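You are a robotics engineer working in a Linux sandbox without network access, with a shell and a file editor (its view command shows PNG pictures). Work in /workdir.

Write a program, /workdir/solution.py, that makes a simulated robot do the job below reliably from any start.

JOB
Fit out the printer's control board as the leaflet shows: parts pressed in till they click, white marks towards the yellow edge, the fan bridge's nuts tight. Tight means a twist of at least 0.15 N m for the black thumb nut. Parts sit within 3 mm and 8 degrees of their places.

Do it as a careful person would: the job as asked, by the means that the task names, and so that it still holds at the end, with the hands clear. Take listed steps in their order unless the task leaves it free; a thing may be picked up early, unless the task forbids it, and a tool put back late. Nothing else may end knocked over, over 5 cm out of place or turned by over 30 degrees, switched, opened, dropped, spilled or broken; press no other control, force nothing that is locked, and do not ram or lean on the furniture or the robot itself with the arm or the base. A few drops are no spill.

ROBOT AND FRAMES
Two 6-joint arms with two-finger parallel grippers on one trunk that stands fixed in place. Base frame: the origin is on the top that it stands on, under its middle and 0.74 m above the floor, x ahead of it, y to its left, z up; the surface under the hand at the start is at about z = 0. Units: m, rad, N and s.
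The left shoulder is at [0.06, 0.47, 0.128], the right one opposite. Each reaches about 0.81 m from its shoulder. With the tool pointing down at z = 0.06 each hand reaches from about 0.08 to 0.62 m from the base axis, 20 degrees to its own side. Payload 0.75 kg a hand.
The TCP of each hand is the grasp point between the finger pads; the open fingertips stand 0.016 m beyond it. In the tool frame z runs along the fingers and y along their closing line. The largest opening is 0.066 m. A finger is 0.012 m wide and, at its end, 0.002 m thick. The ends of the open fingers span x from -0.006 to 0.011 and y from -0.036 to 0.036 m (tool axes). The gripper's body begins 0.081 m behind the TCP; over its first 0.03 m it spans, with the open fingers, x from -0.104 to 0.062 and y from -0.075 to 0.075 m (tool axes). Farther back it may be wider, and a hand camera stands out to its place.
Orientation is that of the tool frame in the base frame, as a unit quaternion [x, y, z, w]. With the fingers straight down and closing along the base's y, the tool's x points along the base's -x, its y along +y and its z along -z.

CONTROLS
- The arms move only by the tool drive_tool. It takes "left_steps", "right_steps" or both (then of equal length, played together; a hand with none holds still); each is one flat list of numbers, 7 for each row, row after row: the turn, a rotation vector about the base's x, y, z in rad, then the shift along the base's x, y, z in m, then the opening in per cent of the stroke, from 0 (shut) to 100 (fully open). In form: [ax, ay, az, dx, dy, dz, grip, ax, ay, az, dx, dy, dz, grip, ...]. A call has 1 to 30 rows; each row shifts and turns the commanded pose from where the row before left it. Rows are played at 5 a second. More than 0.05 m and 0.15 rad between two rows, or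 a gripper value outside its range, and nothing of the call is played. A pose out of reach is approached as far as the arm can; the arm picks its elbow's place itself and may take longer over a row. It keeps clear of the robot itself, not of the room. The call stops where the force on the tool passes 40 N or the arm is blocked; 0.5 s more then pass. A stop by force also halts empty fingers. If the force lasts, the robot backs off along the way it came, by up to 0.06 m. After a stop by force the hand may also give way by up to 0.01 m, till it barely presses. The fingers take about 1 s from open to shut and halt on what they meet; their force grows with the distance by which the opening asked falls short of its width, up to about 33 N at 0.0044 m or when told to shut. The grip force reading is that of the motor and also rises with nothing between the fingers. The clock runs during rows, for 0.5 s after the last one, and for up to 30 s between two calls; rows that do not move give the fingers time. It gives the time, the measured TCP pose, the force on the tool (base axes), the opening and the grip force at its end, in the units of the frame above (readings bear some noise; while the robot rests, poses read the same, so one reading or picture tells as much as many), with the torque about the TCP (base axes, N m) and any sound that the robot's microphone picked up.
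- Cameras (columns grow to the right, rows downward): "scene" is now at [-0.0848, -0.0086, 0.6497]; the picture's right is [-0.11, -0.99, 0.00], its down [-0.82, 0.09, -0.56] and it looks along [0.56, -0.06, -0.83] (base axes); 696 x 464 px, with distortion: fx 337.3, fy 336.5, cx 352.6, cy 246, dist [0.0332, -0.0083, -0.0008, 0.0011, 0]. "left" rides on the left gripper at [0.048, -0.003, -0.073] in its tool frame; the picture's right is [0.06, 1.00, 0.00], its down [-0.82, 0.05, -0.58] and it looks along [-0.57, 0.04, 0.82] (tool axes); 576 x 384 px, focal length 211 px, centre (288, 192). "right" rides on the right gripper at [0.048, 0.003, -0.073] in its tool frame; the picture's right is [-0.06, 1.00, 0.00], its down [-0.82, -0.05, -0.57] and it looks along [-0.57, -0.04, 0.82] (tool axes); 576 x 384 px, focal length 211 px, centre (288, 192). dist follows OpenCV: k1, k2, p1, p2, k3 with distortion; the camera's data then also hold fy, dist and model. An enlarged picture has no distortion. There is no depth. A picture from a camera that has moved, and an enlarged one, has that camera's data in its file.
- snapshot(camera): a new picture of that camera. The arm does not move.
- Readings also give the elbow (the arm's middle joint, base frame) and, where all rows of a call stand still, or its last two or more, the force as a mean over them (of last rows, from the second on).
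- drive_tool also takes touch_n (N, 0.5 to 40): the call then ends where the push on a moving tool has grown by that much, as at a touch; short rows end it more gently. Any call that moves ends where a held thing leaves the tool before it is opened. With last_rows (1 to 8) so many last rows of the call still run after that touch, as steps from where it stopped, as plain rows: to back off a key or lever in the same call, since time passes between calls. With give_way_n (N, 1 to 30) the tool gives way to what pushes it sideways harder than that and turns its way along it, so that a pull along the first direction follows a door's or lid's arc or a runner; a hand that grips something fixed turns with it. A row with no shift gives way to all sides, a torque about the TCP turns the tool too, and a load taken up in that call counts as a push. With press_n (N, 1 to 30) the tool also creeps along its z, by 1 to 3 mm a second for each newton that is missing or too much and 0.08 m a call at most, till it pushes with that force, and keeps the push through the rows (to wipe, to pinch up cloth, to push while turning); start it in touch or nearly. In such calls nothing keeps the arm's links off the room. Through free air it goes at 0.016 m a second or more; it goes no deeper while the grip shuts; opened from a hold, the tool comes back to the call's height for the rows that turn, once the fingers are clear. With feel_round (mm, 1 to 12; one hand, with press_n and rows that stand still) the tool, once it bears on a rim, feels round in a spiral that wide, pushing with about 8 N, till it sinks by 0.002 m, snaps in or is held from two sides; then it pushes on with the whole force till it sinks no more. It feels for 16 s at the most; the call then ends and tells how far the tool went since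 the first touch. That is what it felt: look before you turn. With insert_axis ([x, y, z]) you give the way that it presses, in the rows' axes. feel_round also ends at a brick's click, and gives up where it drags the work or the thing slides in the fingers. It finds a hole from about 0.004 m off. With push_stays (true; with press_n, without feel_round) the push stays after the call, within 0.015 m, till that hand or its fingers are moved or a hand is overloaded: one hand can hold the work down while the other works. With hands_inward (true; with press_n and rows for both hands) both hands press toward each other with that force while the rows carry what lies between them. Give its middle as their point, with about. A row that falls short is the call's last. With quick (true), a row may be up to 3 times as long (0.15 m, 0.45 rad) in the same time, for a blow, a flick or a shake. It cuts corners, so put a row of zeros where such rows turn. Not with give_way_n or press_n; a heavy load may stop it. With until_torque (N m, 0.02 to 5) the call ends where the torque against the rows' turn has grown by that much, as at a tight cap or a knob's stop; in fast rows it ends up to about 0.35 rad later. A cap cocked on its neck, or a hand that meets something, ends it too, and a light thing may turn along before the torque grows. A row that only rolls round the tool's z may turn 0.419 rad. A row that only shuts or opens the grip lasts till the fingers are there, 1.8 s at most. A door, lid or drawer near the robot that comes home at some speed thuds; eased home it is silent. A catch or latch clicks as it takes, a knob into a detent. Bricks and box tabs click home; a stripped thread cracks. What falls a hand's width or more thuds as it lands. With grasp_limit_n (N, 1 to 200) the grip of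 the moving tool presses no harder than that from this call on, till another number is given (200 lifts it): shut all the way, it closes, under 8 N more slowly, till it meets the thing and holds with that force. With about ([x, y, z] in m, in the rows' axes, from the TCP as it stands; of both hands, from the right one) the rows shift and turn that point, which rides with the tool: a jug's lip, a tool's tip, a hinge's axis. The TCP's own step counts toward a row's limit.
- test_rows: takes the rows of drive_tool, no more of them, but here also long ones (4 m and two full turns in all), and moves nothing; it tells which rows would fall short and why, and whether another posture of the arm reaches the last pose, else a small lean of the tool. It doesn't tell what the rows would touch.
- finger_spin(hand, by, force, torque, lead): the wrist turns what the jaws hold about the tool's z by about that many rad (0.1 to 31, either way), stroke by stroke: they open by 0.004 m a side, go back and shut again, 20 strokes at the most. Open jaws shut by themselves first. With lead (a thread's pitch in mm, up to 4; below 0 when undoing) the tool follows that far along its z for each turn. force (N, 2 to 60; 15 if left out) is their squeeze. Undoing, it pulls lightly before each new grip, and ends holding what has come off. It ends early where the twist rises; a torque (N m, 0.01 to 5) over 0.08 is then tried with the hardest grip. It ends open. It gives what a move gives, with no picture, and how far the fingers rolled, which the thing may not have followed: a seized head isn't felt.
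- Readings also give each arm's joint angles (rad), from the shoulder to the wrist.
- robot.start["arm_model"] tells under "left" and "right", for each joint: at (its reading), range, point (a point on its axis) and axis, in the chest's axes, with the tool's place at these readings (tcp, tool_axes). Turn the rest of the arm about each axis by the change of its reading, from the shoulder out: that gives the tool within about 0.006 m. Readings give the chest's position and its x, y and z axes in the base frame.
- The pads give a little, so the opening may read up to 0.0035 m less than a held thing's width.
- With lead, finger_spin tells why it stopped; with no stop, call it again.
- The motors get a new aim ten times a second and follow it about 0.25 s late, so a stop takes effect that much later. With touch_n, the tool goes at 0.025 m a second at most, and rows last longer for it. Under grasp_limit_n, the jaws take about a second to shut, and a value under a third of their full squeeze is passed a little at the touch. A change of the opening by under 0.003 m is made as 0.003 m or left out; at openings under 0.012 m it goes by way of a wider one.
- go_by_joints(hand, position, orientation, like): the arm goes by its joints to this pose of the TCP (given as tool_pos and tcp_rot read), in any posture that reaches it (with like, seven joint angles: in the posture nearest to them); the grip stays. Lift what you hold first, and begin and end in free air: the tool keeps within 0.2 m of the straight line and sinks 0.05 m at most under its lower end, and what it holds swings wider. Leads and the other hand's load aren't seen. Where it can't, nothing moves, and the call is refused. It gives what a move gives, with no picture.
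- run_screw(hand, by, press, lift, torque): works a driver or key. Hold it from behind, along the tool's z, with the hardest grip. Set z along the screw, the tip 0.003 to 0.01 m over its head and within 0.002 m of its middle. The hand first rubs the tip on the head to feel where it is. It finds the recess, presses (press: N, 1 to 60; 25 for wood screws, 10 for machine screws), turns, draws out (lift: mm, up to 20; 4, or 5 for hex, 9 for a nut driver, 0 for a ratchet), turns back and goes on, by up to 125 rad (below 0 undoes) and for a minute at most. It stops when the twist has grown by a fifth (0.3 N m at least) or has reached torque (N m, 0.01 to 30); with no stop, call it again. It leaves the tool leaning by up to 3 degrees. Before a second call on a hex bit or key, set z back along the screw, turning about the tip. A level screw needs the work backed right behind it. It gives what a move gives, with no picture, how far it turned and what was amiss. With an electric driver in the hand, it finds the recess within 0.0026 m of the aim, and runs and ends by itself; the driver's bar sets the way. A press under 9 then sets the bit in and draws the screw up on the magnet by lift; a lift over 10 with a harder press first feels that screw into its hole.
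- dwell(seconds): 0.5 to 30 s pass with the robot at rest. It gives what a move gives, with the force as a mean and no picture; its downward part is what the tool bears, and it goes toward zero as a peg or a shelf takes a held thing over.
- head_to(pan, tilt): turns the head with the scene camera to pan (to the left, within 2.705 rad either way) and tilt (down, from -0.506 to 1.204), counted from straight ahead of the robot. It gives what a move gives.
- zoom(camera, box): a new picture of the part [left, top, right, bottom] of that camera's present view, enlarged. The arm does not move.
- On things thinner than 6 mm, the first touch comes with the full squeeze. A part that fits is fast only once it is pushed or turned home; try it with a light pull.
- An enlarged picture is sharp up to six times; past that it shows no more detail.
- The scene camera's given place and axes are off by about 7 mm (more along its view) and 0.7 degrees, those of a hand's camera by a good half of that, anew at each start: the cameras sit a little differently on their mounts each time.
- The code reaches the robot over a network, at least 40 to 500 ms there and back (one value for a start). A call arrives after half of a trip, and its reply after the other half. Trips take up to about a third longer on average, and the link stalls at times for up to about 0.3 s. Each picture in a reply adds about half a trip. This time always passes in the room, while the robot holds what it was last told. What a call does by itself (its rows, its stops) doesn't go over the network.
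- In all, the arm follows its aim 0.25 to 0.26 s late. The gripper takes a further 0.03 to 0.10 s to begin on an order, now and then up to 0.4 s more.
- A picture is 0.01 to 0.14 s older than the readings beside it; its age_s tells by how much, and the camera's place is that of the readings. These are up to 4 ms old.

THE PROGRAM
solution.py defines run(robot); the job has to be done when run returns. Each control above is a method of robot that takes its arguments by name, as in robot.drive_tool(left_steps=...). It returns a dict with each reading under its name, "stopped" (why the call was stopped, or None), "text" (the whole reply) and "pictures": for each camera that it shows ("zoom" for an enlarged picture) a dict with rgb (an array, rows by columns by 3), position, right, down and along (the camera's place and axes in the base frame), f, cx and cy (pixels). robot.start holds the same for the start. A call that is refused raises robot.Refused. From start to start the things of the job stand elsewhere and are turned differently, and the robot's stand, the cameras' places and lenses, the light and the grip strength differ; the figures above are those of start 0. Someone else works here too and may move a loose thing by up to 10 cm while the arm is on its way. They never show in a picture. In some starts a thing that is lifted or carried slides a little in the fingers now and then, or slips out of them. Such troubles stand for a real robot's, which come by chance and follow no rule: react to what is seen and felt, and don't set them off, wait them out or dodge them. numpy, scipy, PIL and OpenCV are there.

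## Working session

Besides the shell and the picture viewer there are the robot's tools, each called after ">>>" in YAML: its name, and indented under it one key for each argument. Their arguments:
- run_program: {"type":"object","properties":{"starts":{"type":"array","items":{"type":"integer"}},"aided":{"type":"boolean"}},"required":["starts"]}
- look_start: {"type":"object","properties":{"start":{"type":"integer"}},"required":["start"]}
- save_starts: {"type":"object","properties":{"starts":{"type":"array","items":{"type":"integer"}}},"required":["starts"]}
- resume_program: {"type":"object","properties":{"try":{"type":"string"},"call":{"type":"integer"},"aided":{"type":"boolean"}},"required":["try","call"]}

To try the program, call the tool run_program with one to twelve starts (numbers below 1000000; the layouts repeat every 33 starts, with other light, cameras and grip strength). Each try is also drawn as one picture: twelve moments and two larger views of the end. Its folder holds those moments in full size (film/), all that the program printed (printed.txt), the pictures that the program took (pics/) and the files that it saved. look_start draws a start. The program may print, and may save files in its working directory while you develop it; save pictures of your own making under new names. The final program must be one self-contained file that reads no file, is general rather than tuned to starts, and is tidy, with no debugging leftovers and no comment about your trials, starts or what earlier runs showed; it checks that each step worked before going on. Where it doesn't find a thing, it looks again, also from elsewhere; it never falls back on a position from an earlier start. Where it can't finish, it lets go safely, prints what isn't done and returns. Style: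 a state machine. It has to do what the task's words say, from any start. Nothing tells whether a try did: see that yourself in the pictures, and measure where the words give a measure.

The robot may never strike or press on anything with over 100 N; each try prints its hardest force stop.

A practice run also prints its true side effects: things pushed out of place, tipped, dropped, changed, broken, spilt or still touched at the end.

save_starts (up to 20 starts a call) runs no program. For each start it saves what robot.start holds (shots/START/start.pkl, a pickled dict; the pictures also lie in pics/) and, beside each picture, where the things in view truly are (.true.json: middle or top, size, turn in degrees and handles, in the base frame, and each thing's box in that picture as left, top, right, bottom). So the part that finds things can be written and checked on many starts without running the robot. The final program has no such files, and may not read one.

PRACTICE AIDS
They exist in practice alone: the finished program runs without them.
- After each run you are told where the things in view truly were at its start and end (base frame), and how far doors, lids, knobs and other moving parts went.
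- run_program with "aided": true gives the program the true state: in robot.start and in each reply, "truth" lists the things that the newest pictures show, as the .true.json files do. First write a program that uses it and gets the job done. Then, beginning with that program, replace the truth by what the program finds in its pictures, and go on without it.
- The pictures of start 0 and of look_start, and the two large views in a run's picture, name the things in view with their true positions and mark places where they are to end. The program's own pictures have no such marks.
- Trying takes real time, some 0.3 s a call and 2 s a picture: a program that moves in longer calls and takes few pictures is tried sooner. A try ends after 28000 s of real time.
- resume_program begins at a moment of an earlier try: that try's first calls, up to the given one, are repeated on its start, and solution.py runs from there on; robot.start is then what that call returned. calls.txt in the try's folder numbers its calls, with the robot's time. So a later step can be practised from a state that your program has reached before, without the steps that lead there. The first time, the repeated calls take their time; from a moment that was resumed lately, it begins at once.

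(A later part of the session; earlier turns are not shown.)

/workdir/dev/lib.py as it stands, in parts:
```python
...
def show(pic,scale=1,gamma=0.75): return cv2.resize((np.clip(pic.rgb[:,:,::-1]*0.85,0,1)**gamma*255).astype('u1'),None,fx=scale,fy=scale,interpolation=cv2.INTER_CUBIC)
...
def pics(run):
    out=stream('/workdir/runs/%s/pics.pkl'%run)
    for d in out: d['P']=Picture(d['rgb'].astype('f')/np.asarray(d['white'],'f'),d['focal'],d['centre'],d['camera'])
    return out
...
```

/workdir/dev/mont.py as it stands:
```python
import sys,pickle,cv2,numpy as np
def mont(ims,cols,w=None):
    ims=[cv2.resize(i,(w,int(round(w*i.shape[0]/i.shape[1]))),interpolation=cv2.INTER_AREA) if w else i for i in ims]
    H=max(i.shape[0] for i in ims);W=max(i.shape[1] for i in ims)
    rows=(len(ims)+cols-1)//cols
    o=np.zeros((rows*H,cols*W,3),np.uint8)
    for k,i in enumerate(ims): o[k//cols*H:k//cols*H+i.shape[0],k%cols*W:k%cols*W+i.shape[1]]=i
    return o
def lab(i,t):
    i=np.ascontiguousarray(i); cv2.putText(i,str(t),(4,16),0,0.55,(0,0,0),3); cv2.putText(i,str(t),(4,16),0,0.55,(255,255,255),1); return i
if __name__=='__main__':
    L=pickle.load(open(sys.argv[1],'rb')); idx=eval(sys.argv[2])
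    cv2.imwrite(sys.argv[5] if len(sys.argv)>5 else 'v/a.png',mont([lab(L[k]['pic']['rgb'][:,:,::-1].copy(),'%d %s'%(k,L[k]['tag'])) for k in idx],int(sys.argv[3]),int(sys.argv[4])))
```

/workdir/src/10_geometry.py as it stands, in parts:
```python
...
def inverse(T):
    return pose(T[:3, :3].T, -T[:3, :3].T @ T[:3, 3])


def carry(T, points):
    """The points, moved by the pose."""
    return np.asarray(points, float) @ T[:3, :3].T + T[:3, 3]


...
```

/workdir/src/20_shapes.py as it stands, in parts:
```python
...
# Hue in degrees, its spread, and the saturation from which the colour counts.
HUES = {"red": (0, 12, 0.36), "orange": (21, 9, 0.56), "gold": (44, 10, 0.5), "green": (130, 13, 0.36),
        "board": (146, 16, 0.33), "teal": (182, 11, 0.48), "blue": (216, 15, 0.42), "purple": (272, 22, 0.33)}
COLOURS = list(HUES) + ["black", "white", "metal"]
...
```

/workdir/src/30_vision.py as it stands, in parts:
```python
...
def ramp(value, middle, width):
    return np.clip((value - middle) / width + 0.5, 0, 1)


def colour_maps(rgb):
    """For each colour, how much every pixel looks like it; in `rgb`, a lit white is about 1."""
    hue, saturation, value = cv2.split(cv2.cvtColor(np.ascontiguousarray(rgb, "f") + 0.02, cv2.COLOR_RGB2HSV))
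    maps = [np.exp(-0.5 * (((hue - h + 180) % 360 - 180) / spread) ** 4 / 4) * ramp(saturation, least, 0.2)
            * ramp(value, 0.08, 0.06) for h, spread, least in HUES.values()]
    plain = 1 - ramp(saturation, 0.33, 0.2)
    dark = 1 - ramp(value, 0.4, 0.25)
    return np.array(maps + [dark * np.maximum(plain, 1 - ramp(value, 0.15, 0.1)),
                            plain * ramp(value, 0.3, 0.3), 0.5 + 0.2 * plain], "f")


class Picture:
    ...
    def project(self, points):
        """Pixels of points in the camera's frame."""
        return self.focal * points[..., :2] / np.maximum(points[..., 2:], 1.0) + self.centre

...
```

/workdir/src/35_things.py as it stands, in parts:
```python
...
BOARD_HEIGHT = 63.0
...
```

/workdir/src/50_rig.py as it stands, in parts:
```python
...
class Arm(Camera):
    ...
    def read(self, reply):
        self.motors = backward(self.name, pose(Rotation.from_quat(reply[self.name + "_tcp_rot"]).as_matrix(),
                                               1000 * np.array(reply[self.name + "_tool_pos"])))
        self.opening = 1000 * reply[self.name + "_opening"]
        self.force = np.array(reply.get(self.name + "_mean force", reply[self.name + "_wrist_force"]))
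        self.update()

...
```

View /workdir/v/a.png

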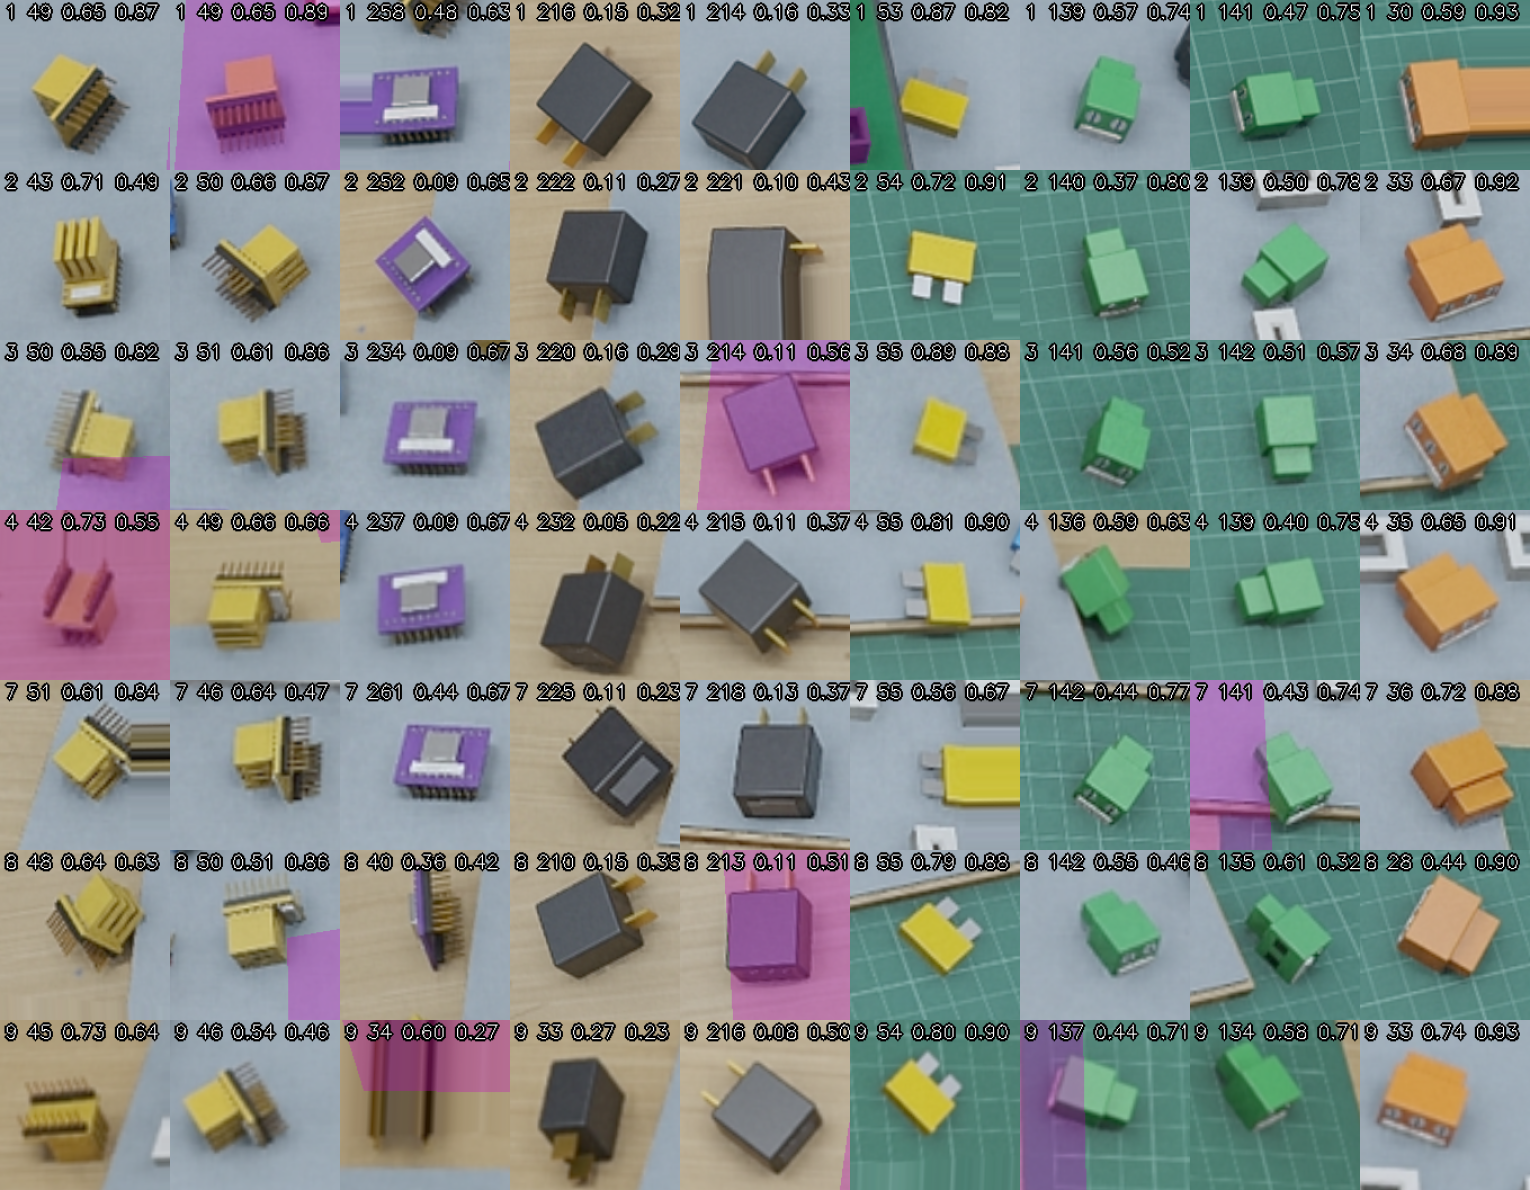

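```bash
cd /workdir; python3 - <<'E'
s=open('src/20_shapes.py').read()
s=s.replace('''"orange": (21, 9, 0.56), "gold": (44, 10, 0.5), "green": (130, 13, 0.36),''','''"orange": (26, 8, 0.48), "gold": (47, 9, 0.48), "green": (134, 12, 0.33),''').replace('"purple": (272, 22, 0.33)','"purple": (268, 20, 0.3)')
open('src/20_shapes.py','w').write(s)
s=open('src/30_vision.py').read()
s=s.replace("dark = 1 - ramp(value, 0.4, 0.25)","dark = 1 - ramp(value, 0.52, 0.3)")
open('src/30_vision.py','w').write(s)
E
cat > /tmp/c.py <<'E'
exec(open('/workdir/dev/lib.py').read())
ims=[]
for s in (1,2,3,4,7,8,9):
    L=pics('025_start%d'%s); P=L[0]['P']; B=L[0]['board']
    grid=carry(B,np.stack(np.meshgrid(np.arange(150,330,2.),np.arange(-500,500,2.),[-BOARD_HEIGHT]),-1)[:,:,0])
    im=cv2.remap(P.rgb,P.project(carry(inverse(P.camera),grid)).astype('f'),None,cv2.INTER_LINEAR)
    h,sat,v=cv2.split(cv2.cvtColor(im+0.02,cv2.COLOR_RGB2HSV))
    m=((sat<0.14)&(v>0.6)).astype('u1'); m=cv2.morphologyEx(m,cv2.MORPH_OPEN,np.ones((3,3)))
    n,lb,st,_=cv2.connectedComponentsWithStats(m); k=1+st[1:,4].argmax(); pts=carry(inverse(B),grid[lb==k]); foot=np.percentile(pts[:,0],1); near=pts[pts[:,0]<foot+20]
    print(s,B[:2,3],'foot',foot,near[:,1].min(),near[:,1].max(),'sat',np.median(sat[lb==k]),np.median(v[lb==k]))
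    ims.append(np.hstack([(np.clip(im[:,:,::-1],0,1)*255).astype('u1'),np.dstack([m*255]*3)]))
L=pics('014_start0'); 
cv2.imwrite('/workdir/v/a.png',np.hstack([mont(ims,7),cv2.resize(show(L[23]['P']),(750,500))]))
E
python3 /tmp/c.py
```

```text
1 [334.28 -48.19] foot 195.9999999999999 -219.99999999999986 209.9999999999998 sat 0.02169922 0.8790511
2 [337.19  -0.91] foot 200.00000000000006 -250.00000000000014 182.00000000000014 sat 0.027518395 0.8710928
3 [337.54  -3.23] foot 191.99999999999983 -303.9999999999999 127.99999999999996 sat 0.036346417 0.8588404
4 [340.9  -49.26] foot 177.9999999999999 -270.0000000000001 160.00000000000009 sat 0.046547405 0.8652307
7 [341.55  -5.9 ] foot 196.0 -156.0 275.99999999999994 sat 0.043566015 0.863631
8 [343.95  -3.34] foot 200.00000000000034 -174.00000000000003 258.00000000000006 sat 0.036961317 0.8597085
9 [342.48   5.51] foot 171.99999999999972 -233.99999999999966 197.99999999999977 sat 0.02920495 0.86174
```

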